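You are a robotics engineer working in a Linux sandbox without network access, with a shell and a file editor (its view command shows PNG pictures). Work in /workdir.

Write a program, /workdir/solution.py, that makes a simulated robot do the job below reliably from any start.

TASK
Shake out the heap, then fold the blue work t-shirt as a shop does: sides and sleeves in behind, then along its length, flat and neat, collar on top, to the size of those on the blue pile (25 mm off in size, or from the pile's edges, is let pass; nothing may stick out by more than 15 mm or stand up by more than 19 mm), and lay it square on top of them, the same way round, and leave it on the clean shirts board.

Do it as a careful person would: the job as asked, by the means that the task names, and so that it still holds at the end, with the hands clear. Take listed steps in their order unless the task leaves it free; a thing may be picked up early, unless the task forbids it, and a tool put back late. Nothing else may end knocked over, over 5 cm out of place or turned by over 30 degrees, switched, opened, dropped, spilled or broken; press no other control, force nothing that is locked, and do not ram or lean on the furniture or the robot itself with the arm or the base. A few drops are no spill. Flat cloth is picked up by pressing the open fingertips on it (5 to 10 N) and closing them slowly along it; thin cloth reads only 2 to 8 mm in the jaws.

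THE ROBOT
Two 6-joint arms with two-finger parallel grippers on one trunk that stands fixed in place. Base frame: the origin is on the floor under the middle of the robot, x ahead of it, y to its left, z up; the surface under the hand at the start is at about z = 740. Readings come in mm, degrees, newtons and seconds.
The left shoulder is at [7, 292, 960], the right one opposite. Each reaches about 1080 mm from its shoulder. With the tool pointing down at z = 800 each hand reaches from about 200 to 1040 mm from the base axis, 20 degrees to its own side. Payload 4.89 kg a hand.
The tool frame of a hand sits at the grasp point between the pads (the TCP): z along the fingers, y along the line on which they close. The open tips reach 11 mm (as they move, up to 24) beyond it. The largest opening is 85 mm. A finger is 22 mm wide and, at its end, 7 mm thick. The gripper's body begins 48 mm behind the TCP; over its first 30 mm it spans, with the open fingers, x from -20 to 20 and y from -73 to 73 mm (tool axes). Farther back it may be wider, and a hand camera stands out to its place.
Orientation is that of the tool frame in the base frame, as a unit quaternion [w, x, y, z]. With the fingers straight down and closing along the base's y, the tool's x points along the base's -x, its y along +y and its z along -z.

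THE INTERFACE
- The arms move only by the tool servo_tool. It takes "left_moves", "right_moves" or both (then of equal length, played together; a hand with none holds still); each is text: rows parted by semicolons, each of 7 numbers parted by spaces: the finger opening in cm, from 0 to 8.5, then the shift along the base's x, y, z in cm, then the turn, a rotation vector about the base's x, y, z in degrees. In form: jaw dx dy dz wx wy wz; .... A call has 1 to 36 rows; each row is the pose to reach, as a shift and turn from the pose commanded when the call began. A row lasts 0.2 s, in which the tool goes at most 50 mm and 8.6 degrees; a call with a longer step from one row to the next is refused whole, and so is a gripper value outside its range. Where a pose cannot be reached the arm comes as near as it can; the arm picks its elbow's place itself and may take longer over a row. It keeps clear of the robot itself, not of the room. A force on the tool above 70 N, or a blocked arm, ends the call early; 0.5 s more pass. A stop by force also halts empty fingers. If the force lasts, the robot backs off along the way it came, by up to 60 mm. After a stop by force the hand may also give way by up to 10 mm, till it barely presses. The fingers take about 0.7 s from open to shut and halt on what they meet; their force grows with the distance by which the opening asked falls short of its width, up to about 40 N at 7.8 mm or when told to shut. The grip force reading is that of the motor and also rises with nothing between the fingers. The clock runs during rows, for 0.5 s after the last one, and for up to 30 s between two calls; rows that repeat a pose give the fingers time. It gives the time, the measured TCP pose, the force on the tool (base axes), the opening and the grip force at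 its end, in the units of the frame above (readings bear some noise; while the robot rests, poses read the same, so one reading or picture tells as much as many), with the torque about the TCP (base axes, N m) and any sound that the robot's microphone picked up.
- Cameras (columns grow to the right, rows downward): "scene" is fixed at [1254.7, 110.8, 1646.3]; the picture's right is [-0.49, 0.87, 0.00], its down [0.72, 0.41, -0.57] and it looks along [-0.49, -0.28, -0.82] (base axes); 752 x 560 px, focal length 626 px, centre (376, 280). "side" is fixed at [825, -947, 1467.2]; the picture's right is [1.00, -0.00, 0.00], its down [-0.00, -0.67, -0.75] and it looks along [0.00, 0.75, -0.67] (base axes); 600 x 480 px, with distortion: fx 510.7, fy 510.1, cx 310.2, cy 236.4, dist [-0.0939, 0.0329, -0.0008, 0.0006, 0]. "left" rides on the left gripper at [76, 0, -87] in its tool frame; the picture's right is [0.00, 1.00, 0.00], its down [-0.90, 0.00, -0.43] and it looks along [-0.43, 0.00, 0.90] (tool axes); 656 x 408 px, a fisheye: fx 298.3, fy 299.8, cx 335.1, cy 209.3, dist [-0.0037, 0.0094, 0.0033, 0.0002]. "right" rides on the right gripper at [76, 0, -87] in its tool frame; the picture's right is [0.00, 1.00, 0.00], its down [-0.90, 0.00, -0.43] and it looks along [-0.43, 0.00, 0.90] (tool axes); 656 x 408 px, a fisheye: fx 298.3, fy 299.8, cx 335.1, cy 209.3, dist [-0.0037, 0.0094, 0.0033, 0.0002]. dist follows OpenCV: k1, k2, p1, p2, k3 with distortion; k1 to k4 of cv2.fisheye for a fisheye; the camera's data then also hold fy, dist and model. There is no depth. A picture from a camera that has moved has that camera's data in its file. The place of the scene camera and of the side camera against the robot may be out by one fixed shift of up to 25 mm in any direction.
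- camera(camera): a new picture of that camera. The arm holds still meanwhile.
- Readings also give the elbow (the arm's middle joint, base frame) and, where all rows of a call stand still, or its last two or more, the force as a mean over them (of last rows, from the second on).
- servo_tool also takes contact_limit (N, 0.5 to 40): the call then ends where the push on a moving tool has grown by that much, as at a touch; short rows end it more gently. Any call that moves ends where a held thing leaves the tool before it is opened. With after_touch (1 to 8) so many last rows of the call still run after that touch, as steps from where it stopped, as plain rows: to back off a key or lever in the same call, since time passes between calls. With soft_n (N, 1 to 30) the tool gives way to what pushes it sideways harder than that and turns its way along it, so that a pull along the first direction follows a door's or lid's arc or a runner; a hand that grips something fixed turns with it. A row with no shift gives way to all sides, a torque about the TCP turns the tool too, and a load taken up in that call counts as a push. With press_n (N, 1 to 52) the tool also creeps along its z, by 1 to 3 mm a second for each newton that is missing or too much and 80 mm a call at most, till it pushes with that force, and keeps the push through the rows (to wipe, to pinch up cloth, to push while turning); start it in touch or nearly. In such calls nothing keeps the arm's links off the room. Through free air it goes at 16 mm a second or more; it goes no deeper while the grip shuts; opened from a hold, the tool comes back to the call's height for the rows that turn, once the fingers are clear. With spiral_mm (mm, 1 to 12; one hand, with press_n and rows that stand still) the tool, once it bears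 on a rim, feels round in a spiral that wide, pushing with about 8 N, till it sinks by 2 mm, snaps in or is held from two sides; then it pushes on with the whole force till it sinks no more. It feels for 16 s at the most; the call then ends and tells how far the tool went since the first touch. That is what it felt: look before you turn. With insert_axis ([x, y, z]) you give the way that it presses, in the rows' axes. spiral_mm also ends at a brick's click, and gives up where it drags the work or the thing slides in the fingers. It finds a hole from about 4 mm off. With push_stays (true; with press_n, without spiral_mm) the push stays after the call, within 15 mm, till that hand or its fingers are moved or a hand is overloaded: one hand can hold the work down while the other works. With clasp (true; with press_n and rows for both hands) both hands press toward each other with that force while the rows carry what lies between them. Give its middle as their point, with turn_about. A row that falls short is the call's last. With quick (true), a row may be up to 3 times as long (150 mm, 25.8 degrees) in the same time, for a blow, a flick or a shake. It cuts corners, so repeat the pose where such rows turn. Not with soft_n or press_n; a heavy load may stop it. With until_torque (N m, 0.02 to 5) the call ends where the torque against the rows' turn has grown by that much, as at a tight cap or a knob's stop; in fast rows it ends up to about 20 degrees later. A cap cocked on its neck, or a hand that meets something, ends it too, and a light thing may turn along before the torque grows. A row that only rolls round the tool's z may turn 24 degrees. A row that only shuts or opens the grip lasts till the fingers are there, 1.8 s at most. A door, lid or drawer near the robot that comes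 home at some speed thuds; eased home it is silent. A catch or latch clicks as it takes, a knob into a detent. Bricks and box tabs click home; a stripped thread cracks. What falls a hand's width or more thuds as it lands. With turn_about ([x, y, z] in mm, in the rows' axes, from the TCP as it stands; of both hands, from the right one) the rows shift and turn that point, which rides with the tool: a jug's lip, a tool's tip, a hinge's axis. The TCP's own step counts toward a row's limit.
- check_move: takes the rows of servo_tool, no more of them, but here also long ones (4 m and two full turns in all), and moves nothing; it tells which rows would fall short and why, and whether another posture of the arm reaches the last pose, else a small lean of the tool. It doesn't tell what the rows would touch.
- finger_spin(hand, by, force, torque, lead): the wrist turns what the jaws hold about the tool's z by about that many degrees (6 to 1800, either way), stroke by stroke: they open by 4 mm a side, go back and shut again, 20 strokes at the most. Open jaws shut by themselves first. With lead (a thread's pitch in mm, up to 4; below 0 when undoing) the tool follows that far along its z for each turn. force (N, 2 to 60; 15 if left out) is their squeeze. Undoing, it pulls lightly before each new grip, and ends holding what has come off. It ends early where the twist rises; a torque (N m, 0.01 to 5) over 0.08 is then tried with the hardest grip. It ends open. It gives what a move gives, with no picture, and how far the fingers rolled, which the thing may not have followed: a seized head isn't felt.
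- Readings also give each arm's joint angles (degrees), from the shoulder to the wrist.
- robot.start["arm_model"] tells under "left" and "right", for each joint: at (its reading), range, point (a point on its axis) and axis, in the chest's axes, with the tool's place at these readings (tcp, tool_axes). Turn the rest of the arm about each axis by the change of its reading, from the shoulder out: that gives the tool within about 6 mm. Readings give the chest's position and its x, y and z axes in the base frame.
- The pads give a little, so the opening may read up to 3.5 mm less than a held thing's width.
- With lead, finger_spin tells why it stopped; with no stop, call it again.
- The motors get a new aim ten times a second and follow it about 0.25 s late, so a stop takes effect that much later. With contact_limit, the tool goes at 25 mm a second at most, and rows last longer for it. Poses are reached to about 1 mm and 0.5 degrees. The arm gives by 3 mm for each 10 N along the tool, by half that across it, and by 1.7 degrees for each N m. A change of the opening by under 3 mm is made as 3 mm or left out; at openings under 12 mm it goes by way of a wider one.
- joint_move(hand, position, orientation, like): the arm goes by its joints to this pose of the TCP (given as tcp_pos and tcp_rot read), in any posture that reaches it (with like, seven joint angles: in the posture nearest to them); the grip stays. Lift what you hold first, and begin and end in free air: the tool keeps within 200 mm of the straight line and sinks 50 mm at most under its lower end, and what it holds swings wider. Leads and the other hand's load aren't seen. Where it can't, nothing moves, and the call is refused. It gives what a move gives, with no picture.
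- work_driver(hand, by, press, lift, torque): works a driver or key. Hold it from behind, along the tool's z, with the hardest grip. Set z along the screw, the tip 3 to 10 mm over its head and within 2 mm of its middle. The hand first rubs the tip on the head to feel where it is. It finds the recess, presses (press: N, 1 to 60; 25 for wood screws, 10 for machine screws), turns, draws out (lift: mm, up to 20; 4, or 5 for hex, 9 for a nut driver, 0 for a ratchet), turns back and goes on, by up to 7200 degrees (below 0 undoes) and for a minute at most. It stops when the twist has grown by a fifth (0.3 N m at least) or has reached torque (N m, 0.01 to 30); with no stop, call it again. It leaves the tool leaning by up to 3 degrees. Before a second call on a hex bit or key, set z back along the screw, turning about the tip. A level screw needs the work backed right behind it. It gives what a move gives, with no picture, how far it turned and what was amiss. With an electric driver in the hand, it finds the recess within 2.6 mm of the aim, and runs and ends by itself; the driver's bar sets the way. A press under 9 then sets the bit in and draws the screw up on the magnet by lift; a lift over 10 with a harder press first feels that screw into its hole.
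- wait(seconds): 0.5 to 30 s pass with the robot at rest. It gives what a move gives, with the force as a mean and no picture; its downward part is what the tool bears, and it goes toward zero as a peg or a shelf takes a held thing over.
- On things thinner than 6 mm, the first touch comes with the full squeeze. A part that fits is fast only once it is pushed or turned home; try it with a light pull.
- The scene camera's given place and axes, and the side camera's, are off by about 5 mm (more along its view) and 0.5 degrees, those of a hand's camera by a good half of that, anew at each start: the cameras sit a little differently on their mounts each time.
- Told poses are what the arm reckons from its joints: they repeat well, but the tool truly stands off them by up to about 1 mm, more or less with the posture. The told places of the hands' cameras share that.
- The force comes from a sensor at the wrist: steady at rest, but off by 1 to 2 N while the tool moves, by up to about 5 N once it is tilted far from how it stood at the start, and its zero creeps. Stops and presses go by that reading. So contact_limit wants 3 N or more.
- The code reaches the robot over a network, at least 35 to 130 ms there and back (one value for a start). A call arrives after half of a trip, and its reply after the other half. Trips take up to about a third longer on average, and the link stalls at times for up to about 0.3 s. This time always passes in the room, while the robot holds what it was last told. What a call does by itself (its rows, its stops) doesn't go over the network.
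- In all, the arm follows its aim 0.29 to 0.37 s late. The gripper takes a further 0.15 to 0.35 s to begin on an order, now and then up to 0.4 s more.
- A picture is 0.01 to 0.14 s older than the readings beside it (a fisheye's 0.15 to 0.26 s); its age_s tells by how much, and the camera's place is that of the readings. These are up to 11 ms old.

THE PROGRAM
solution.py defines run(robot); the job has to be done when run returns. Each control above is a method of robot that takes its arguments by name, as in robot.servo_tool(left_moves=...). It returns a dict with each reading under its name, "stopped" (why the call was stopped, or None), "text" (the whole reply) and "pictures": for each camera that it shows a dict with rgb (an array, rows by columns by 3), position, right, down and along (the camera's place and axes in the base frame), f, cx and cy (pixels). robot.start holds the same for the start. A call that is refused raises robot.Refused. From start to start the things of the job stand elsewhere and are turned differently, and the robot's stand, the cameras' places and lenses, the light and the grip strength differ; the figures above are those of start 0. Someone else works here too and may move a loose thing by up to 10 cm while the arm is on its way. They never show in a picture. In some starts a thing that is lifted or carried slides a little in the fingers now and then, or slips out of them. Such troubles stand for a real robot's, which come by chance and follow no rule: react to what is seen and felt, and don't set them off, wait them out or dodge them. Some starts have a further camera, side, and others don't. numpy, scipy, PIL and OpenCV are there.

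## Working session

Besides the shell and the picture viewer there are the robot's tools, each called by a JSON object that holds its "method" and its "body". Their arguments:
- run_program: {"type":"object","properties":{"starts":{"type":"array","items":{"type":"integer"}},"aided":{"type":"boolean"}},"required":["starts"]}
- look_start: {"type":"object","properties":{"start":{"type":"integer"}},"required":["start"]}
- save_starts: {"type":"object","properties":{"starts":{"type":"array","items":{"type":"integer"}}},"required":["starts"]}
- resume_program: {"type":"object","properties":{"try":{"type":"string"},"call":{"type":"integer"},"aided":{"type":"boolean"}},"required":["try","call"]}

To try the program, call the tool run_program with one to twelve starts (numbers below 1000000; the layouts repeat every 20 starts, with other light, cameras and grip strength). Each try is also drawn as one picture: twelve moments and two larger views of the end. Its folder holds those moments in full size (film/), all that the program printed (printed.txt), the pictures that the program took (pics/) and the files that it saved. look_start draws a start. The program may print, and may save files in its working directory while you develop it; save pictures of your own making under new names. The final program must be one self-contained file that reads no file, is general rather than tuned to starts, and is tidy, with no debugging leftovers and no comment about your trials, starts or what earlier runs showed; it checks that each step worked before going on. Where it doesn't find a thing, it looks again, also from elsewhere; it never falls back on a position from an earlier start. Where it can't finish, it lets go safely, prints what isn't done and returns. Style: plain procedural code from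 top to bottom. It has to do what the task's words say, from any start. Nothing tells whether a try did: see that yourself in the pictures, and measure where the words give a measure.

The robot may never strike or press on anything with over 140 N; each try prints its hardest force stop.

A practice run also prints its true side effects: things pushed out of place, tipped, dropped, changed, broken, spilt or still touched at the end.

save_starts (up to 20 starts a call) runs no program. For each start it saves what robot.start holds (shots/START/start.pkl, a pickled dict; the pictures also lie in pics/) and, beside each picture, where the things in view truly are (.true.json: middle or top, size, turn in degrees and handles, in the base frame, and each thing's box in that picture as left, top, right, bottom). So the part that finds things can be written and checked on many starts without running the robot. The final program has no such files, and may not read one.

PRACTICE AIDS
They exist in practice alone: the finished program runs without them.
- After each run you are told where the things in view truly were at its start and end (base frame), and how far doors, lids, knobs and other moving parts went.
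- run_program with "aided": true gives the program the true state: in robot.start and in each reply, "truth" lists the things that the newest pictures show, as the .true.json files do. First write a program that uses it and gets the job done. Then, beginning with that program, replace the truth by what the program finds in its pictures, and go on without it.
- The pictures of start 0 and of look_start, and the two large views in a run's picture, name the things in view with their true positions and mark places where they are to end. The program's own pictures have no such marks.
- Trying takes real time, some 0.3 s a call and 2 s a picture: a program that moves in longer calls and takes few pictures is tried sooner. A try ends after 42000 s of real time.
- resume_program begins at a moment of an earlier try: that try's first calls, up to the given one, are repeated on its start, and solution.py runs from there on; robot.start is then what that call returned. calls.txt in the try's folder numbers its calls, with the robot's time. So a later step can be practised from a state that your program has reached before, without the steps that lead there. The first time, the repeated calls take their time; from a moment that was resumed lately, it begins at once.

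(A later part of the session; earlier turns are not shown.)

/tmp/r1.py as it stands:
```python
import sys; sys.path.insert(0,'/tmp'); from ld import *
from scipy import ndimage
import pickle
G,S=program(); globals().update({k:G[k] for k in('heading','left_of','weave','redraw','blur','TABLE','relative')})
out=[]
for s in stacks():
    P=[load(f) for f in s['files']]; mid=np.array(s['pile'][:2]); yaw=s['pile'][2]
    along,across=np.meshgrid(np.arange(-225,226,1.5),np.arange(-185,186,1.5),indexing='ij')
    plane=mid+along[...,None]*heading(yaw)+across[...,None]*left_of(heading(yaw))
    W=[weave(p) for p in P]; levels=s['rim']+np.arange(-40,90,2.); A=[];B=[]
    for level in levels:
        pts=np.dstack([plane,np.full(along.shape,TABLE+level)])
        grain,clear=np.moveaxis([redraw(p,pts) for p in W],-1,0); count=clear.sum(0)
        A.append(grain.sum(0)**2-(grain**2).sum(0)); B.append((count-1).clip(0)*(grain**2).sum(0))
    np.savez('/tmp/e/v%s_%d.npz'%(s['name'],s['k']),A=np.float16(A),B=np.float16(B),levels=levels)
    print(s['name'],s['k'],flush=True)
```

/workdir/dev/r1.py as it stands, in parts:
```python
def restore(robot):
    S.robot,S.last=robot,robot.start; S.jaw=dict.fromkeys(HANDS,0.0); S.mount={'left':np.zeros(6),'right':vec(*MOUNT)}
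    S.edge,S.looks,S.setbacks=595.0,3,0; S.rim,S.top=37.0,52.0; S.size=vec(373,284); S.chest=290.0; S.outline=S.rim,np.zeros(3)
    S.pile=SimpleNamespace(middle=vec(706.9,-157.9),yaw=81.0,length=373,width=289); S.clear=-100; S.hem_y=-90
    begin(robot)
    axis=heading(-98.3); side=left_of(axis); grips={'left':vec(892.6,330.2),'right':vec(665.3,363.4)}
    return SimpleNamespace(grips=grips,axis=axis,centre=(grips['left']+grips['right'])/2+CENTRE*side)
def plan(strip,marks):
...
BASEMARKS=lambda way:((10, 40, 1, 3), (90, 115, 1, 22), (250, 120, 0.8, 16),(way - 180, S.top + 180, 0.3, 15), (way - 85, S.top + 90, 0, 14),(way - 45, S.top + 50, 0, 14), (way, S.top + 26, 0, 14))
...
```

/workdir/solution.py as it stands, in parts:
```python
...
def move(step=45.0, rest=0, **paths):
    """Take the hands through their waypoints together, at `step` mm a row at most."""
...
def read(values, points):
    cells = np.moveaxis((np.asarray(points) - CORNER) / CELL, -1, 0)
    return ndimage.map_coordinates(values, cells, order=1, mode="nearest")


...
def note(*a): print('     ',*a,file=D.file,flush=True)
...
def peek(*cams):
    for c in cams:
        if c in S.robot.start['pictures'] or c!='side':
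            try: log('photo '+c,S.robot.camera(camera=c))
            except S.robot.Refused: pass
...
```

```bash
cd /workdir; sed -n 830,1240p dev/prog.py
```

```text
    lowest end until it is held by opposite corners. Lay it down so; the right hand keeps hold."""
    S.looks = S.setbacks = 0
    move(70, **{hand: [changed(here(hand), 220 * (here(hand)[2] < 200) * Z)] for hand in HANDS})
    for least in (630, 630, 550, 0):
        length = take_lowest(OTHER[holder], drop)
        note("length", round(length))  # DBG
        if length > least and drop == DIAGONAL:
            break
        holder, drop = OTHER[holder], DIAGONAL
        hand_over(holder, length)
    lay_down(np.clip(length - 25, 300, 700))
    let_go("left")


def upend():
    """Shake the shirt with the held side nearly upright, so that nothing stays draped over it."""
    move(60, left=[changed(here("left"), 200 * Z), spot(S.edge + 70, 170, 880, -45)],
         right=[changed(here("right"), 60 * Z), spot(S.edge + 70, -15, 340, 90, (0, 60))])
    shake(HANDS, 100)
    peek("scene")  # DBG


def spread_further():
    """Look at the shirt and take the next step towards having it flat, front upward and with its
    collar to the left. Once it is, returns the grips at both ends of its near fold line."""
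    if holds("right"):
        patch, tone = see_shirt(left=S.hem_y + 470)
    else:
        patch, tone = see_shirt(left=S.hem_y + 540, right=S.hem_y + 110)
    S.looks += 1
    front = print_on(patch, tone) is not None
    collar = area(patch) > 195000 and S.looks < 8 and find_collar(patch)
    note("area", area(patch), "front", front, "looks", S.looks)  # DBG
    shoulder = collar and shoulder_grip(patch, collar, 190)
    corner = shoulder and not holds("right") and find_hem_corner(patch, collar)
    # It lies without twists only once it has been laid down from two flat pinches.
    if corner and front and S.looks > 2 and corner.flaw < 30 and area(patch) > 262000:
        half = S.size[1] / 2
        hem = corner.place + (HALF_HEM - half + TAPER / 2) * corner.hem + 18 * corner.side
        return shoulder_grip(patch, collar, half + 8) or shoulder, (hem, azimuth(left_of(corner.hem)))
    if shoulder and holds("right"):
        pinch(left=shoulder)
        if not front:
            upend()
        lay_down(580)
        let_go(*HANDS)
    elif corner:
        hem = np.maximum(corner.seen + 20 * (corner.hem + corner.side), (S.edge + 22, -np.inf))
        pinch(left=shoulder, right=(hem, 90))
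        lay_down(np.clip(np.linalg.norm(hem - shoulder[0]) + 14, 585, 630))
        let_go(*HANDS)
    elif holds("right") or area(patch) > 120000:
        shake_out(pinch_near_corner(patch), DIAGONAL)
    else:
        shake_out(grab_heap(patch), 470)
    return None


# ---------------------------------------------------------------- the board

def pile_pose():
    return vec(*S.pile.middle, S.pile.yaw)


def reaching(hand, yaw):
    """The way in which a hand may lean to reach further beside a board with this heading."""
    return heading(yaw - 60 * (hand == "left"))


def beside_board(hand, pose, ends, back, height, lean):
    """A waypoint with the shut fingers beside a long side of the board, or one of its `ends`,
    `back` short of the middle; `pose` is the pile's place and heading."""
    yaw = pose[2] - 90 * ends
    ahead, out = heading(yaw), SIDE[hand] * left_of(heading(yaw))
    place = pose[:2] + 8 * heading(pose[2]) - back * ahead + (BOARD[ends] / 2 + 27) * out
    return spot(*place, height + 0.08 * lean, yaw - 90 * SIDE[hand], lean * reaching(hand, yaw) - 12 * out)


def plan_shift(goal, ends):
    """As much of the board's way as one clasp allows: its end, where to clasp, and the leans."""
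    now = pile_pose()
    for most in (23, 30):
        for share in (1, 0.85, 0.7, 0.55, 0.4, 0.25):
            poses = np.linspace(now, now + share * (goal - now), 5)
            room = [(beside_board(hand, pose, ends, 0, 0, 0)[0] - S.edge - 28) / heading(pose[2] - 90 * ends)[0]
                    for pose in poses for hand in HANDS]
            back = min(BOARD[1 - ends] / 2 - 45, *room)
            leans = [[needed_lean(hand, changed(beside_board(hand, pose, ends, back, 40, 0), -16 * SIDE[hand] * Y),
                                  reaching(hand, pose[2] - 90 * ends), most)
                      for pose in poses] for hand in HANDS]
            if back > -100 and None not in leans[0] + leans[1]:
                return poses[-1], back, dict(zip(HANDS, map(max, leans)))
    raise Setback("the board is out of reach")


def clasp(width):
    """Close in on the board with both hands; returns whether they have it between them."""
    for _ in range(3):
        gap = np.linalg.norm((here("left") - here("right"))[:2]) - 22 - width
        send({hand: [(0,) * 7] * int(np.clip(gap / 5 + 4, 8, 24)) for hand in HANDS}, press_n=13, clasp=True)
        gap = np.linalg.norm((here("left") - here("right"))[:2]) - 22 - width
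        note("clasp gap", round(gap, 1))  # DBG
        if gap < 9:
            break
    return abs(gap) < 14


def shift_board(goal, ends, gap):
    """Clasp the board between both hands and slide it towards this pose, pile and all. The fingers
    come down with this further gap; returns whether they got past the shirts to the board."""
    goal, back, lean = plan_shift(goal, ends)
    now = pile_pose()
    note("shift", now.round(), goal.round(), ends, round(back), lean)  # DBG

    def beside(hand, height):
        out = SIDE[hand] * left_of(heading(now[2] - 90 * ends))
        return changed(beside_board(hand, now, ends, back, height, lean[hand]), np.r_[gap * out, 0])

    move(70, **{hand: [beside(hand, height) for height in (170, S.top + 24)] for hand in HANDS})
    send({hand: [(0, *(beside(hand, 2.7) - here(hand))[:3] * share, 0, 0, 0) for share in (0.5, 1)]
          for hand in HANDS}, contact_limit=8)
    held = max(here(hand)[2] for hand in HANDS) < 8.5 and clasp(BOARD[ends])
    if held:
        way = np.r_[(goal - now)[:2], 0, 0, 0, (goal - now)[2]]
        count = int(np.clip(np.hypot(np.linalg.norm(way[:2]) / 16, way[5] / 3.5), 8, 30))
        shares = (1 - np.cos(np.linspace(0, np.pi, count + 1)[1:])) / 2
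        pivot = np.r_[now[:2] - measured("right")[0][:2], 0]
        send({hand: [(0, *share * way) for share in shares] for hand in HANDS}, turn_about=pivot.tolist())
        S.pile.middle, S.pile.yaw = goal[:2], goal[2]
    out = np.r_[left_of(heading(S.pile.yaw - 90 * ends)), 0]
    move(**{hand: [changed(here(hand), (off + gap) * SIDE[hand] * out + up * Z)
                   for off, up in ((8, 1), (10, 25), (22, 170))] for hand in HANDS})
    return held


def nudge_board(distance):
    """Push the board from its fold end alone, so that no finger is in the way at the other."""
    ahead = np.r_[heading(S.pile.yaw), 0]
    way = beside_board("right", pile_pose(), 1, 0, 2.7, 0)
    move(70, right=[changed(way, up * Z) for up in (170, S.top + 12)])
    move(20, right=[way, changed(way, 16 * ahead), changed(way, (16 + distance) * ahead)])
    move(right=[changed(way, (distance + 4) * ahead + up * Z) for up in (1, 25, 170)])
    look_at_pile()


def note_outline(level):
    """Look at the shirts on the board, which has not moved: how their outline at this level lies
    against the pile's pose, so that it goes on telling where the board is."""
    box = see_pile(level, S.size[0])
    S.outline = level, np.r_[(box.middle - S.pile.middle) @ axes_of(S.pile.yaw), box.yaw - S.pile.yaw]
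    return box


def look_at_pile():
    level, offset = S.outline
    S.pile = see_pile(level, S.size[0])
    S.pile.yaw -= offset[2]
    S.pile.middle -= axes_of(S.pile.yaw) @ offset[:2]


def bring_board(goal, gap, within):
    """Slide the board until the pile stands at this pose, `within` so many mm and degrees. It is
    clasped by its sides while it points away from the robot, and by its ends while it lies across."""
    change = vec(S.edge + 208, -236, 60)
    across = goal[2] > change[2]
    for _ in range(9):
        miss = pile_pose() - goal
        if np.linalg.norm(miss[:2]) < within[0] and abs(miss[2]) < within[1]:
            return
        ends = S.pile.yaw > change[2] + (-5 if across else 4)
        if not shift_board(goal if ends == across else change, int(ends), gap):
            gap = min(gap + 20, 70)
        look_at_pile()
    raise Setback("the board did not slide into place")


# ---------------------------------------------------------------- folding

def take_fold_line(shoulder, hem):
    """Pinch the near fold line at both ends. At the hem front and back are loose: if the back
    stays on the table, it is pinched again from a wider opening. Returns that opening."""
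    grips = {"left": shoulder}
    for opening in (54, 68, 82):
        pinch(**grips, right=(*hem, opening))
        low, grips = here("right"), {}
        move(rest=3, right=[changed(low, 70 * Z)])
        if not lies_under("right", *hem) or opening > 80:
            return opening
        move(right=[changed(low, 5 * Z)])
        let_go("right")


def fold_sides(shoulder, hem):
    """Hang the shirt from one fold line, lay the far side down and fold back over it."""
    span = np.clip(np.linalg.norm(hem[0] - shoulder[0]) + 3, 620, 632)
    note("g span", round(np.linalg.norm(hem[0] - shoulder[0]) + 3))  # DBG
    taken = {"left": 0, "right": (take_fold_line(shoulder, hem) - PINCH) / 2}
    up, out = heading(LANE_YAW), heading(LANE_YAW - 90)
    collar = vec(S.edge + 172, FOLD_Y) + S.size[0] * up
    hang, lay = {}, {}
    for hand, down, width, spare in (("left", 54, S.chest, 8), ("right", 54 + span, S.chest - TAPER, 0)):
        edge = collar - down * up - width / 2 * out
        points = [(far, height + spare - taken[hand], 0) for far, height in (
            (2 * width - 430, 300), (2 * width - 500, 530), (2 * width - 500, 504),
            (width + 33, width - 17), (width - 60, width - 60))]
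        points += [(32 + taken[hand], 36, 35), (14 + taken[hand], 16, 45)]
        ways = [spot(*edge + far * out, height, LANE_YAW - 90 - 90 * SIDE[hand], lean * out)
                for far, height, lean in points]
        ways[0][1] = (ways[0][1] + here(hand)[1]) / 2
        hang[hand], lay[hand] = [changed(here(hand), (80 - here(hand)[2]) * Z)] + ways[:2], ways[2:]
    move(48, rest=5, **hang)
    peek("scene", "side")  # DBG
    move(35, **lay)
    let_go(*HANDS, opening=24)


def measure_strip():
    """Check the shirt with its sides folded in. Returns the grips for the fold across it and
    the pose that the pile needs to have at its hem."""
    patch, tone = see_shirt(60, left=FOLD_Y + 230, right=FOLD_Y - 160)
    box, motif = box_of(patch, LANE_YAW), print_on(patch, tone)
    axis = -heading(box.yaw)
    middle = box.middle - (box.length / 2 - 6) * axis
    if motif is None or np.linalg.norm(motif - middle - 260 * axis) > 70 or abs(box.yaw - LANE_YAW) > 12:
        raise Setback("the shirt does not lie straight with its front up")
    length, width = S.size[0] - 7, S.chest
    levels = np.arange(55, SHIRT_LENGTH - 40, 15)
    axis, offset, far, near = follow(patch, middle, axis, levels)
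    side, down = left_of(axis), (GRID[patch] - middle) @ axis
    note("strip near", near.round().astype(int).tolist(), "far", far.round().astype(int).tolist(), "length", round(down.max()), "axis", round(azimuth(axis), 1))  # DBG
    fault("strip")  # DBG
    if np.abs(far - near - width + TAPER * levels / SHIRT_LENGTH).max() > 26:
        raise Setback("the sides are not folded in evenly")
    centre = middle + offset * side
    heights = see_relief("left", centre + 0.57 * length * axis, azimuth(-axis), (0.85 * length, width - 50),
                         np.arange(-6.0, 70, 2))[1]
    note("strip heights", np.percentile(heights, [10, 50, 99]))  # DBG
    if np.ptp(np.percentile(heights, (50, 99))) > 22:
        raise Setback("the sides do not lie flat behind")
    fold = middle + length * axis
    grips = {"left": fold + (np.interp(length, levels, far) - 22) * side,
             "right": fold + (np.interp(length, levels, near) + 27) * side}
    grips["right"][0] = max(grips["right"][0], S.edge + 26)
    place = centre + (down.max() + 46 + length / 2) * axis
    return SimpleNamespace(grips=grips, centre=centre + length * axis, axis=axis,
                           pile=vec(min(place[0], S.edge + 115), place[1], azimuth(-axis)))


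def fold_onto_pile(strip):
    """Pinch the shirt's edges at the fold and draw it along, so that the hem end rolls under the
    chest. Over the pile it is carried high and laid down, or it would drag the top shirt along."""
    az = azimuth(-strip.axis) - 90
    pinch(left=(strip.grips["left"], az, PINCH, -8), right=(strip.grips["right"], az + 19, PINCH, 20))
    end = S.pile.middle + axes_of(S.pile.yaw) @ (12 - S.size[0] / 2, -2)
    way = np.linalg.norm(end - strip.centre)
    paths = {hand: [] for hand in HANDS}
    for gone, height, toe, dodge in ((10, 40, 1, 3), (90, 115, 1, 22), (250, 120, 0.8, 16),
                                     (way - 180, S.top + 180, 0.3, 15), (way - 85, S.top + 90, 0, 14),
                                     (way - 45, S.top + 50, 0, 14), (way, S.top + 26, 0, 14)):
        share = gone / way
        angle = share * (S.pile.yaw - 91 - az)
        for hand, twist, lean in (("left", 0, -8 * toe * heading(az)),
                                  ("right", 19, 10 * toe * heading(az) - dodge * strip.axis)):
            arm = axes_of(angle) @ (strip.grips[hand] - strip.centre)
            place = strip.centre + share * (end - strip.centre) + arm
            paths[hand].append(spot(*place, height, az + twist + angle, lean))
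    move(35, **paths)
    peek("scene", "side")  # DBG
    let_go(*HANDS, opening=30)
    move(60, left=[changed(here("left"), 90 * Z), over_table(400)], right=[changed(here("right"), 90 * Z)])


def pat(along, across):
    """Press the stacked shirt down gently, this far from the pile's middle."""
    place = S.pile.middle + axes_of(S.pile.yaw) @ np.clip((along, across), 28 - S.size / 2, S.size / 2 - 28)
    note("pat", np.round([along, across]))  # DBG
    move(70, right=[spot(*place, S.top + up, S.pile.yaw, jaw=24) for up in (95, 55)])
    send({"right": [(24, 0, 0, -down, 0, 0, 0) for down in (30, 60)]}, contact_limit=7)
    move(right=[changed(here("right"), 70 * Z)])


def check_stack():
    """Pat down what stands up, and measure the shirt against the pile under it."""
    pile = S.pile
    for pats in range(4):
        points, heights = see_relief("right", pile.middle, pile.yaw, S.size + 80, S.rim + np.arange(0.0, 90, 2))
        note("stack heights", np.percentile(heights, [10, 50, 90, 99, 100]), "rim", S.rim)  # DBG
        level = np.median(heights)
        if pats == 3 or heights.max() - min(level, S.top + 20) < 12.5:
            break
        high = (points[heights > heights.max() - 3] - pile.middle) @ axes_of(pile.yaw)
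        pat(*high[np.linalg.norm(high - np.median(high, axis=0), axis=1).argmin()])
    peek("scene")  # DBG
    stack = note_outline(level - 10)
    rim = (rim_of(stack.patch) - pile.middle) @ axes_of(pile.yaw)
    note("own", [[0]], "rim", rim.min(axis=0).round(), rim.max(axis=0).round(), "outline", S.outline[1].round(1))  # DBG
    fault("stack")  # DBG
    if level < S.rim + 17 or stack.print is None or (stack.print - pile.middle) @ heading(pile.yaw) > 0:
        raise Setback("the shirt does not lie on the pile with its front up")
    if heights.max() - level > 19:
        raise Setback("the shirt does not lie flat")
    if np.max(np.abs(rim) - S.size / 2) > 22:
        raise Setback("the shirt does not lie square on the pile")


# ---------------------------------------------------------------- the job

def put_down():
    """Lower what the hands still hold onto the table, let go and take them out of the way."""
    holding = [hand for hand in HANDS if holds(hand)]
    for hand in [hand for hand in HANDS if hand not in holding] + holding[1:]:
        if S.jaw[hand] < 85 or here(hand)[2] < 380:
            let_go(hand, opening=85, back=70)
        way = changed(here(hand), (0, 120 * SIDE[hand], max(200 - here(hand)[2], 0)))
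        if holding or here(hand)[2] < 380:
            move(60, **{hand: [way, over_table(60 + 500 * SIDE[hand])]})
    for hand in holding[:1]:
        way = changed(here(hand), max(420 - here(hand)[2], 0) * Z)
        move(60, **{hand: [way] + [spot(S.edge + x, 230, height, -45 * SIDE[hand])
                                   for x, height in ((130, max(way[2], 600)), (250, 330), (220, 120))]})
        let_go(hand, opening=85, back=70)
        move(60, **{hand: [over_table(60 + 300 * SIDE[hand])]})


def clear_away():
    """Put down what is held; if the arms cannot do that, the hands at least open."""
    try:
        put_down()
    except Setback:
        S.last = S.robot.servo_tool(left_moves="8.5 0 0 1 0 0 0", right_moves="8.5 0 0 1 0 0 0")
        S.jaw = dict.fromkeys(HANDS, 85.0)


def fold_lengthwise():
    """Go on until the shirt lies front upward with its sides folded in behind. When it slips out
    of one hand, it is shaken out anew from the other."""
    holders = []
    while S.last["t"] < PATIENCE:
        try:
            if holders:
                shake_out(holders.pop(), DIAGONAL)
            grips = spread_further()
            if grips:
                fold_sides(*grips)
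                return measure_strip()
        except Setback as setback:
            print(f"Another try: {setback}.")
            note("SETBACK", setback)  # DBG
            S.setbacks += 1
            holders = [hand for hand in HANDS if holds(hand) and isinstance(setback, Slip)]
            if not holders:
                clear_away()
    raise Setback("the shirt did not come to lie flat with its sides folded in")


def stack_shirt(strip):
    """Fold the shirt onto the pile. If that goes wrong and there is time, take it off again."""
    on_pile = False
    try:
        fold_onto_pile(strip)
        on_pile = True
        check_stack()
        return True
    except Setback as setback:
        if isinstance(setback, Unseen) or S.last["t"] > PATIENCE - 250:
            raise
        print(f"Another try: {setback}.")
        note("SETBACK", setback)  # DBG
    if on_pile:
        collar = S.pile.middle + (S.size[0] / 2 - 42) * heading(S.pile.yaw)
        pinch(right=(collar, S.pile.yaw, PINCH, 0, S.top + 8))
    put_down()
    S.outline = S.rim, np.zeros(3)
    look_at_pile()
    return False


def run(robot):
    S.robot, S.last = robot, robot.start
    S.jaw, S.mount = dict.fromkeys(HANDS, 85.0), dict.fromkeys(HANDS, np.zeros(6))
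    S.edge, S.looks, S.setbacks = 590.0, 0, 0
    begin(robot)  # DBG
    try:
        measure_pile()
        done = False
        while not done:
            strip = fold_lengthwise()
            VAR['real'] = VAR.get('real', 1e9) + 1800  # DBG
            look_at_pile()
            home = pile_pose()
            try:
                bring_board(strip.pile, 0, (13, 3))
                nudge_board(24)
                done = stack_shirt(strip)
            finally:
                if any(map(holds, HANDS)):
                    clear_away()
                bring_board(home, 12, (18, 6))
        print("The shirt lies folded on the pile.")
    except Setback as setback:
        print(f"Not done: {setback}.")
        note("NOT DONE", setback)  # DBG
        clear_away()
```

```bash
cd /workdir; cat dev/mk.sh; echo ----; cat dev/r1.py; echo ----; cat dev/e1.py; echo ----; cat dev/x13.py; echo; echo ----; cat dev/dbg.py; ls dev/final.py -la; ls runs | tail -30
```

```text
#!/bin/sh
# mk.sh [extra.py]: development build of solution.py
cd /workdir; cat dev/prog.py dev/dbg.py $1 > solution.py
----
def restore(robot):
    S.robot,S.last=robot,robot.start; S.jaw=dict.fromkeys(HANDS,0.0); S.mount={'left':np.zeros(6),'right':vec(*MOUNT)}
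    S.edge,S.looks,S.setbacks=595.0,3,0; S.rim,S.top=37.0,52.0; S.size=vec(373,284); S.chest=290.0; S.outline=S.rim,np.zeros(3)
    S.pile=SimpleNamespace(middle=vec(706.9,-157.9),yaw=81.0,length=373,width=289); S.clear=-100; S.hem_y=-90
    begin(robot)
    axis=heading(-98.3); side=left_of(axis); grips={'left':vec(892.6,330.2),'right':vec(665.3,363.4)}
    return SimpleNamespace(grips=grips,axis=axis,centre=(grips['left']+grips['right'])/2+CENTRE*side)
def plan(strip,marks):
    az = azimuth(-strip.axis) - 90
    end = S.pile.middle + axes_of(S.pile.yaw) @ (12 - S.size[0] / 2, -2)
    way = np.linalg.norm(end - strip.centre)
    paths = {hand: [] for hand in HANDS}
    for gone, height, toe, dodge in marks(way):
        share = gone / way
        angle = share * (S.pile.yaw - 91 - az)
        for hand, twist, lean in (("left", 0, -8 * toe * heading(az)),
                                  ("right", 19, 10 * toe * heading(az) - dodge * strip.axis)):
            arm = axes_of(angle) @ (strip.grips[hand] - strip.centre)
            place = strip.centre + share * (end - strip.centre) + arm
            paths[hand].append(spot(*place, height, az + twist + angle, lean))
    return paths
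BASEMARKS=lambda way:((10, 40, 1, 3), (90, 115, 1, 22), (250, 120, 0.8, 16),(way - 180, S.top + 180, 0.3, 15), (way - 85, S.top + 90, 0, 14),(way - 45, S.top + 50, 0, 14), (way, S.top + 26, 0, 14))
def go(paths,cuts,cams=('scene','side','right')):
    a=0
    for b in cuts:
        move(35,rest=1,**{h:p[a:b] for h,p in paths.items()}); peek(*cams); a=b
MOUNT=(1.1,0.4,0.5,0.9,-2.1,0.7); CENTRE=-3.5
----
def work(robot):
    strip=restore(robot); paths=plan(strip,BASEMARKS); note([np.round(p[-1]) for p in paths.values()])
    go(paths,(6,7))
----
def variant(k):
    v=dict(real=3.9*3600,seq=['S1','S2','S3'][k%3])
    if k in (403,406,410,419): v['fault']='stack'
    return v
def pat2(mode,along,across):
    place = S.pile.middle + axes_of(S.pile.yaw) @ (along,across)
    az,jaw=(S.pile.yaw-90,36) if mode in 'cd' else (S.pile.yaw,24)
    move(70, right=[spot(*place, S.top + up, az, jaw=jaw) for up in (95, 55)])
    send({"right": [(jaw, 0, 0, -down, 0, 0, 0) for down in (30, 60)]}, contact_limit=7)
    if mode in 'bd': send({"right": [(jaw, 0, 0, 0, 0, 0, 0)]*12}, press_n=15)
    move(right=[changed(here("right"), 70 * Z)])
    note('trial',mode,along,across); peek('scene')
plain_check=check_stack
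def check_stack():
    global PATIENCE
    peek('scene'); t=S.last['t']
    seq={'S1':[('a',-158,115),('a',-113,115),('a',-135,70),('a',-68,115),('b',-158,115),('b',-113,115)],
         'S2':[('c',-140,120),('c',-140,92),('c',-65,120),('a',-135,60),('d',-140,120),('d',-140,92)],
         'S3':[('b',-158,115),('b',-113,115),('b',-135,70),('b',-68,115),('c',-140,120)]}[VAR['seq']]
    if not VAR.get('done'):
        for s in seq: pat2(*s)
    VAR['done']=1; PATIENCE=max(PATIENCE,S.last['t']+330)
    plain_check()

----

# ---- development helpers
import time, traceback, os
IDS={0: (556, 70, 587), 1: (554, 85, 508), 2: (601, 135, 620), 3: (548, 121, 538), 4: (550, 106, 518), 5: (589, 113, 600), 6: (553, 97, 572), 7: (550, 106, 518), 8: (538, 156, 585), 9: (650, 181, 572), 10: (592, 139, 568), 11: (549, 111, 548), 12: (605, 155, 549), 13: (556, 73, 569), 14: (549, 115, 664), 15: (541, 148, 538), 16: (540, 153, 517), 17: (557, 63, 504), 18: (576, 174, 699), 19: (554, 86, 647)}
VAR={}; D=SimpleNamespace(n=0,im=None,k=0,file=None,limit=1e9,tr=None)
class Enough(BaseException): pass
def begin(robot):
    D.t0=time.time(); D.file=open('log.txt','w'); D.cpu=time.process_time()
    name=os.path.basename(os.getcwd()); D.start=int(name.split('start')[1]) if 'start' in name else 0
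    VAR.update(variant(D.start)); note(name,VAR,time.strftime('%H:%M:%S'))
def note(*a): print('     ',*a,file=D.file,flush=True)
def log(tag='',cam=None):
    import inspect
    D.n+=1; r={**S.last,**(cam or {})}; who='>'.join(f.function for f in inspect.stack(0)[2:5][::-1] if f.function not in('run','work','<listcomp>','<module>','send'))
    extra=[l for l in r['text'].split('\n') if not l.startswith(('t:','left_','right_','chest','left joints','right joints','truth'))] if 'photo' not in str(tag) else []
    if cam: print(f"{D.n:3d} {tag}",file=D.file,flush=True)
    else: print(f"{D.n:3d} [{time.time()-D.t0:5.0f}s t={r['t']:.1f}] {who} {tag or ''}", *(f"{h[0]}:{np.round(here(h)[:6]).astype(int).tolist()} F{np.round(r[h+'_wrist_force'],1).tolist()} w{r[h+'_width']} g{r[h+'_finger_force']:.0f}".replace(', ',',') for h in HANDS),*extra,file=D.file,flush=True)
    t=r.get('truth') or []; t=t['things'] if isinstance(t,dict) else t
    for x in t:
        if 'own_corners' in x and 'photo' in str(tag): note('   T',str(np.array(x['own_corners']+[x['neck']]).astype(int).tolist()).replace(', ',','),x['lies_open'],x['top_z'],np.array(x['centre']).astype(int).tolist(),np.array(x.get('corners',[0])).astype(int).tolist())
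    pl=[(x.get('centre') or x.get('top'))+[x['yaw']] for x in t if 'own_corners' not in x and 'yaw' in x]
    if pl and 'photo' in str(tag) and pl!=getattr(D,'pl',0): D.pl=pl; note('   P',str(np.array(pl).round().astype(int).tolist()).replace(', ',','))
    if r['t']>VAR.get('limit',1e9) or time.time()-D.t0>VAR.get('real',1e9): raise Enough()
def peek(*cams):
    for c in cams:
        if c in S.robot.start['pictures'] or c!='side':
            try: log('photo '+c,S.robot.camera(camera=c))
            except S.robot.Refused: pass
def show(tone,patch):
    D.k+=1; D.name=f'map{D.k:02d}_{D.n:03d}.png'; D.im=np.ascontiguousarray(np.clip(tone[...,::-1]*160,0,255).astype(np.uint8))
    cv2.drawContours(D.im,cv2.findContours(np.uint8(patch),cv2.RETR_EXTERNAL,cv2.CHAIN_APPROX_NONE)[0],-1,(0,255,255),1); mark()
def glance(tone,found):
    D.k+=1; im=np.ascontiguousarray(np.clip(tone[...,::-1]**.6*220,0,255).astype(np.uint8))
    for f in found: cv2.drawContours(im,cv2.findContours(np.uint8(f),cv2.RETR_EXTERNAL,cv2.CHAIN_APPROX_NONE)[0],-1,(0,255,255),1)
    D.side=im[::-1,::-1]; cv2.imwrite(f'tip{D.k:02d}_{D.n:03d}.png',D.side)
def chart(H):
    D.k+=1; m=np.nanmedian(H); im=cv2.applyColorMap(np.uint8(np.clip((np.nan_to_num(H)-m+20)/45,0,1)*255),cv2.COLORMAP_TURBO); im[np.isnan(H)]=0
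    cv2.imwrite(f'high{D.k:02d}_{D.n:03d}.png',im[::-1,::-1])
def mark(*pts,size=3):
    if D.im is None: return
    for p in pts: cv2.circle(D.im,tuple(int(round(v)) for v in ((p-CORNER)/CELL)[::-1]),size,(0,0,255),-1)
    cv2.imwrite(D.name,D.im[::-1,::-1])
def fault(name):
    if VAR.get('fault')==name: VAR.pop('fault'); raise Setback('forced '+name)
D.shakes=0; plain_shake=shake
def shake(hands,depth):
    D.shakes+=1
    for h in VAR.get('drop',{}).get(D.shakes,()): work_jaws({h:[60]*6}); work_jaws({h:[0]*5})
    plain_shake(hands,depth)
def variant(k): return {}
work=run
def run(robot):
    try: work(robot)
    except Enough: note('time limit')
    except Exception: note(traceback.format_exc()); print(traceback.format_exc()[-300:])
    note('end',time.strftime('%H:%M:%S'),'cpu',round(time.process_time()-D.cpu,1))
-rw-r--r-- 1 agent agent 2152 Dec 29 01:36 dev/final.py
015_start273
015_start274
015_start276
015_start277
015_start278
016_start280
016_start281
016_start282
016_start283
016_start284
016_start285
016_start287
016_start288
016_start290
016_start291
016_start295
016_start299
017_start402
017_start403
017_start406
017_start409
017_start410
017_start412
017_start413
017_start414
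017_start416
017_start417
017_start418
017_start419
018_start416
```

```bash
cd /workdir; sed -n 110,118p runs/017_start416/calls.txt | cut -c1-400; ls runs/017_start416 | head -50; grep -n "fold_onto_pile" runs/017_start416/log.txt | cut -c1-260; cat runs/018_start416/log.txt | cut -c1-260
```

```text
110 227.6 s servo_tool
111 231.3 s servo_tool
112 238.2 s servo_tool
113 244.3 s servo_tool
114 244.3 s camera
115 244.4 s camera
116 246.6 s servo_tool
117 250.8 s servo_tool
118 250.8 s camera
calls.txt
film
film.png
high03_012.png
high14_088.png
high19_150.png
log.txt
map01_002.png
map02_004.png
map04_012.png
map05_015.png
map10_045.png
map11_056.png
map12_067.png
map13_080.png
map15_090.png
map16_097.png
map17_104.png
map18_109.png
map20_153.png
map21_160.png
map22_167.png
pics
printed.txt
solution.py
tip06_022.png
tip07_024.png
tip08_033.png
tip09_035.png
189:110 [ 8577s t=227.6] fold_onto_pile>pinch>move {'quick': True} l:[893,330,4,-8,-8,1] F[-0.5,0.4,-0.6] w36.4 g0 r:[665,363,9,11,25,5] F[-0.3,0.0,4.6] w36.0 g1
190:111 [ 8798s t=231.3] fold_onto_pile>pinch>work_jaws {'press_n': 7} l:[893,331,3,-8,-8,2] F[-0.5,1.9,7.6] w13.3 g4 r:[667,364,9,11,26,5] F[1.1,0.8,7.9] w12.2 g2
191:112 [ 9255s t=238.2] stack_shirt>fold_onto_pile>pinch  l:[892,330,4,-8,-8,1] F[-0.3,0.3,2.6] w3.6 g36 r:[666,364,10,11,26,5] F[0.6,2.0,3.5] w2.9 g16
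192:113 [ 9486s t=244.3] stack_shirt>fold_onto_pile>move  l:[798,-351,78,-10,29,-31] F[0.9,1.4,1.1] w3.2 g36 r:[573,-311,77,9,2,14] F[-0.1,1.5,0.3] w2.9 g16
198:116 [ 9592s t=246.6] stack_shirt>fold_onto_pile>let_go  l:[777,-329,110,-10,29,-31] F[1.7,0.0,0.1] w30.2 g0 r:[571,-322,121,9,2,14] F[-0.1,0.7,0.2] w29.9 g0
199:117 [ 9604s t=250.8] stack_shirt>fold_onto_pile>move {'quick': True} l:[615,400,440,0,20,0] F[0.9,0.6,-0.6] w85.3 g0 r:[571,-322,211,9,2,14] F[-0.3,0.4,0.3] w29.9 g0
      018_start416 {} 13:35:41
      [array([ 798., -351.,   78.,  -10.,    0.,   -0.,    0.]), array([ 572., -311.,   78.,    9.,    2.,   14.,    0.])]
  1 [  145s t=244.2] go>move  l:[804,-306,101,-10,23,-23] F[1.1,0.5,-0.2] w3.2 g36 r:[579,-267,101,9,2,14] F[-0.2,0.8,-0.4] w2.9 g16
  2 photo scene
         T [[670,-16,793],[793,-46,798],[669,-67,797],[779,-63,805],[749,38,755]] 0.28 855.0 [709, -139, 802] [[603, 58, 768], [548, -271, 830], [820, -311, 835], [855, 32, 779]]
         P [[710,-150,781,-11],[704,-160,778,-10],[715,-144,758,-12],[710,-150,744,-11]]
  3 photo right
         T [[670,-16,793],[793,-46,798],[669,-67,797],[779,-63,806],[749,39,755]] 0.29 855.0 [709, -139, 802] [[603, 58, 768], [548, -271, 830], [820, -311, 835], [855, 32, 779]]
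  4 [  202s t=246.1] go>move  l:[798,-351,78,-10,29,-30] F[1.1,1.5,0.6] w3.2 g36 r:[572,-311,79,9,2,14] F[0.0,0.9,0.7] w2.9 g16
  5 photo scene
         T [[670,-56,794],[793,-89,798],[668,-107,797],[779,-106,805],[752,15,790]] 0.31 833.0 [707, -180, 800] [[606, 27, 803], [542, -313, 808], [815, -357, 814], [856, -9, 802]]
  6 photo right
         T [[670,-56,794],[793,-89,798],[668,-107,797],[779,-106,805],[752,15,790]] 0.31 833.0 [707, -180, 800] [[606, 27, 803], [542, -313, 808], [815, -357, 815], [856, -9, 802]]
      end 13:39:09 cpu 0.2
```

```bash
cd /workdir; cat > dev/e2.py <<'E'
def work(robot):
    strip=restore(robot); paths=plan(strip,BASEMARKS); note([np.round(p[-1]) for p in paths.values()])
    move(35,**paths); peek('scene','side')
E
sh dev/mk.sh "dev/r1.py dev/e2.py"; python3 -c "import ast;ast.parse(open('solution.py').read())"; sed -n 193,197p runs/017_start416/log.txt | cut -c1-260; grep -n "  P " runs/017_start416/log.txt | cut -c1-200
```

```text
114 photo scene
         T [[671,-57,794],[795,-90,798],[671,-106,799],[781,-107,805],[753,11,781]] 0.3 832.0 [708, -181, 801] [[610, 26, 803], [542, -314, 806], [815, -357, 814], [859, -10, 802]]
         P [[710,-150,781,-11],[699,-174,778,-13],[715,-144,758,-12],[710,-150,744,-11]]
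115 photo side
         T [[671,-57,794],[795,-90,798],[671,-106,799],[781,-107,805],[753,12,782]] 0.3 832.0 [708, -181, 801] [[610, 26, 803], [542, -314, 806], [815, -357, 814], [859, -10, 802]]
5:         P [[865,-338,781,-101]]
9:         P [[865,-338,781,-101],[858,-332,778,-100],[872,-343,758,-102],[865,-338,744,-101]]
29:         P [[865,-338,781,-101]]
48:         P [[865,-338,781,-101],[858,-332,778,-100]]
58:         P [[865,-338,781,-101],[858,-332,778,-100],[872,-343,758,-102],[865,-338,744,-101]]
62:         P [[865,-338,781,-101]]
78:         P [[865,-338,781,-101],[858,-332,778,-100],[865,-338,744,-101],[872,-343,758,-102]]
88:         P [[865,-338,781,-101]]
123:         P [[865,-338,781,-101],[858,-332,778,-100],[872,-343,758,-102],[865,-338,744,-101]]
128:         P [[865,-338,781,-101]]
155:         P [[865,-338,781,-101],[858,-332,778,-100],[872,-343,758,-102],[865,-338,744,-101]]
167:         P [[813,-227,781,-32],[805,-232,778,-31],[811,-226,758,-33],[813,-227,744,-32]]
179:         P [[706,-174,781,-11],[701,-181,778,-9],[711,-167,758,-12],[706,-174,744,-11]]
187:         P [[710,-150,781,-11],[704,-158,778,-9],[715,-144,758,-12],[710,-150,744,-11]]
195:         P [[710,-150,781,-11],[699,-174,778,-13],[715,-144,758,-12],[710,-150,744,-11]]
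230:         P [[710,-150,781,-11],[699,-173,778,-13],[715,-144,758,-12],[710,-150,744,-11]]
267:         P [[806,-230,781,-31],[793,-243,778,-34],[806,-228,758,-33],[806,-230,744,-31]]
279:         P [[859,-336,781,-100],[842,-328,778,-103],[867,-342,758,-102],[859,-336,744,-100]]
```

{"method": "resume_program", "body": {"try": "017_start416", "call": 112, "aided": true}}

```text
start 416: the program ran to its end; ended at 244 s after 2 calls; force stops 0; side effects: shirts board was pushed out of place; work tee is still touched; picture: runs/019_start416/film.png
truly, at the start (base frame, mm): clean shirts board top [865.0, -338.0, 781.0], turned -101.0 degrees; blue work t-shirt middle [823.0, 37.0, 784.0], its own corners (two of the hem, then the upper outer ends) [[917.0, 45.0, 743.0], [813.0, 19.0, 742.0], [904.0, 162.0, 752.0], [892.0, -22.0, 741.0]], the middle of its top edge [714.0, 69.0, 744.0], 12% lying open; folded work t-shirt middle [858.0, -332.0, 778.0], turned -100.0 degrees; folded work t-shirt middle [872.0, -343.0, 758.0], turned -102.0 degrees
truly, at the end (base frame, mm): clean shirts board top [710.0, -150.0, 781.0], turned -11.0 degrees; blue work t-shirt middle [707.0, -180.0, 800.0], its own corners (two of the hem, then the upper outer ends) [[669.0, -56.0, 794.0], [793.0, -89.0, 798.0], [668.0, -107.0, 797.0], [778.0, -106.0, 805.0]], the middle of its top edge [751.0, 15.0, 790.0], 31% lying open; folded work t-shirt middle [704.0, -160.0, 778.0], turned -10.0 degrees; folded work t-shirt middle [715.0, -144.0, 758.0], turned -12.0 degrees; clean shirts board middle [710.0, -150.0, 744.0], turned -11.0 degrees
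```

```bash
cd /workdir; ls runs | tail -3; cat runs/019_start416/log.txt | cut -c1-260; python3 dev/drag.py runs/017_start413 runs/017_start416 2>&1 | tail -5; cat dev/drag.py | head -30
```

```text
017_start419
018_start416
019_start416
      019_start416 {} 13:47:04
      [array([ 798., -351.,   78.,  -10.,    0.,   -0.,    0.]), array([ 572., -311.,   78.,    9.,    2.,   14.,    0.])]
  1 [  225s t=244.3] move  l:[797,-351,78,-10,29,-30] F[1.4,1.8,1.1] w3.2 g36 r:[572,-312,77,9,2,14] F[0.0,1.9,0.4] w2.9 g16
  2 photo scene
         T [[669,-56,794],[793,-89,798],[668,-107,797],[778,-106,805],[751,15,790]] 0.31 832.0 [707, -180, 800] [[606, 27, 803], [542, -314, 806], [814, -357, 814], [856, -9, 802]]
         P [[710,-150,781,-11],[704,-160,778,-10],[715,-144,758,-12],[710,-150,744,-11]]
      end 13:50:55 cpu 0.2
import re,glob,json,sys,numpy as np
def ax(a): a=np.radians(a); return np.array([[np.cos(a),-np.sin(a)],[np.sin(a),np.cos(a)]])
for d in sorted(sum((glob.glob(f'/workdir/runs/{r}_*') for r in sys.argv[1:]),[])):
    txt=open(d+'/log.txt').read()
    if 'fold_onto_pile>let_go' not in txt: continue
    head,tail=txt.split('fold_onto_pile>pinch>move',1); tail=tail.split('stack heights')[0]
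    g=lambda t,z:[p for q in re.findall(r' P (\S+)',t) for p in json.loads(q) if p[2]==z][-1]
    a=g(head,778); b=g(head+tail,778); bo=g(head,744); lo=g(head,758); A=ax(a[3]+90)
    O=np.array(json.loads(re.findall(r' T (\S+)',head)[-1])); own=(O[:,:2]-a[:2])@A
    mv=re.findall(r'fold_onto_pile>move +l:(\S+) F(\S+) w(\S+) g(\S+) r:(\S+) F(\S+) w(\S+) g(\d+)',tail)
    print(d[-12:],'drag',((np.array(b[:2])-a[:2])@A).round(),b[3]-a[3],'| pile',a[:2],a[3]+90,'board',((np.array(bo[:2])-a[:2])@A).round(),'low',((np.array(lo[:2])-a[:2])@A).round(),'hem',own[:2].round().astype(int).tolist(),'neck',own[4].round(),re.findall(r'length (\d+) axis (\S+)',head)[-1],re.findall(r'top (\S+) clear',head)[0],len(mv))
```

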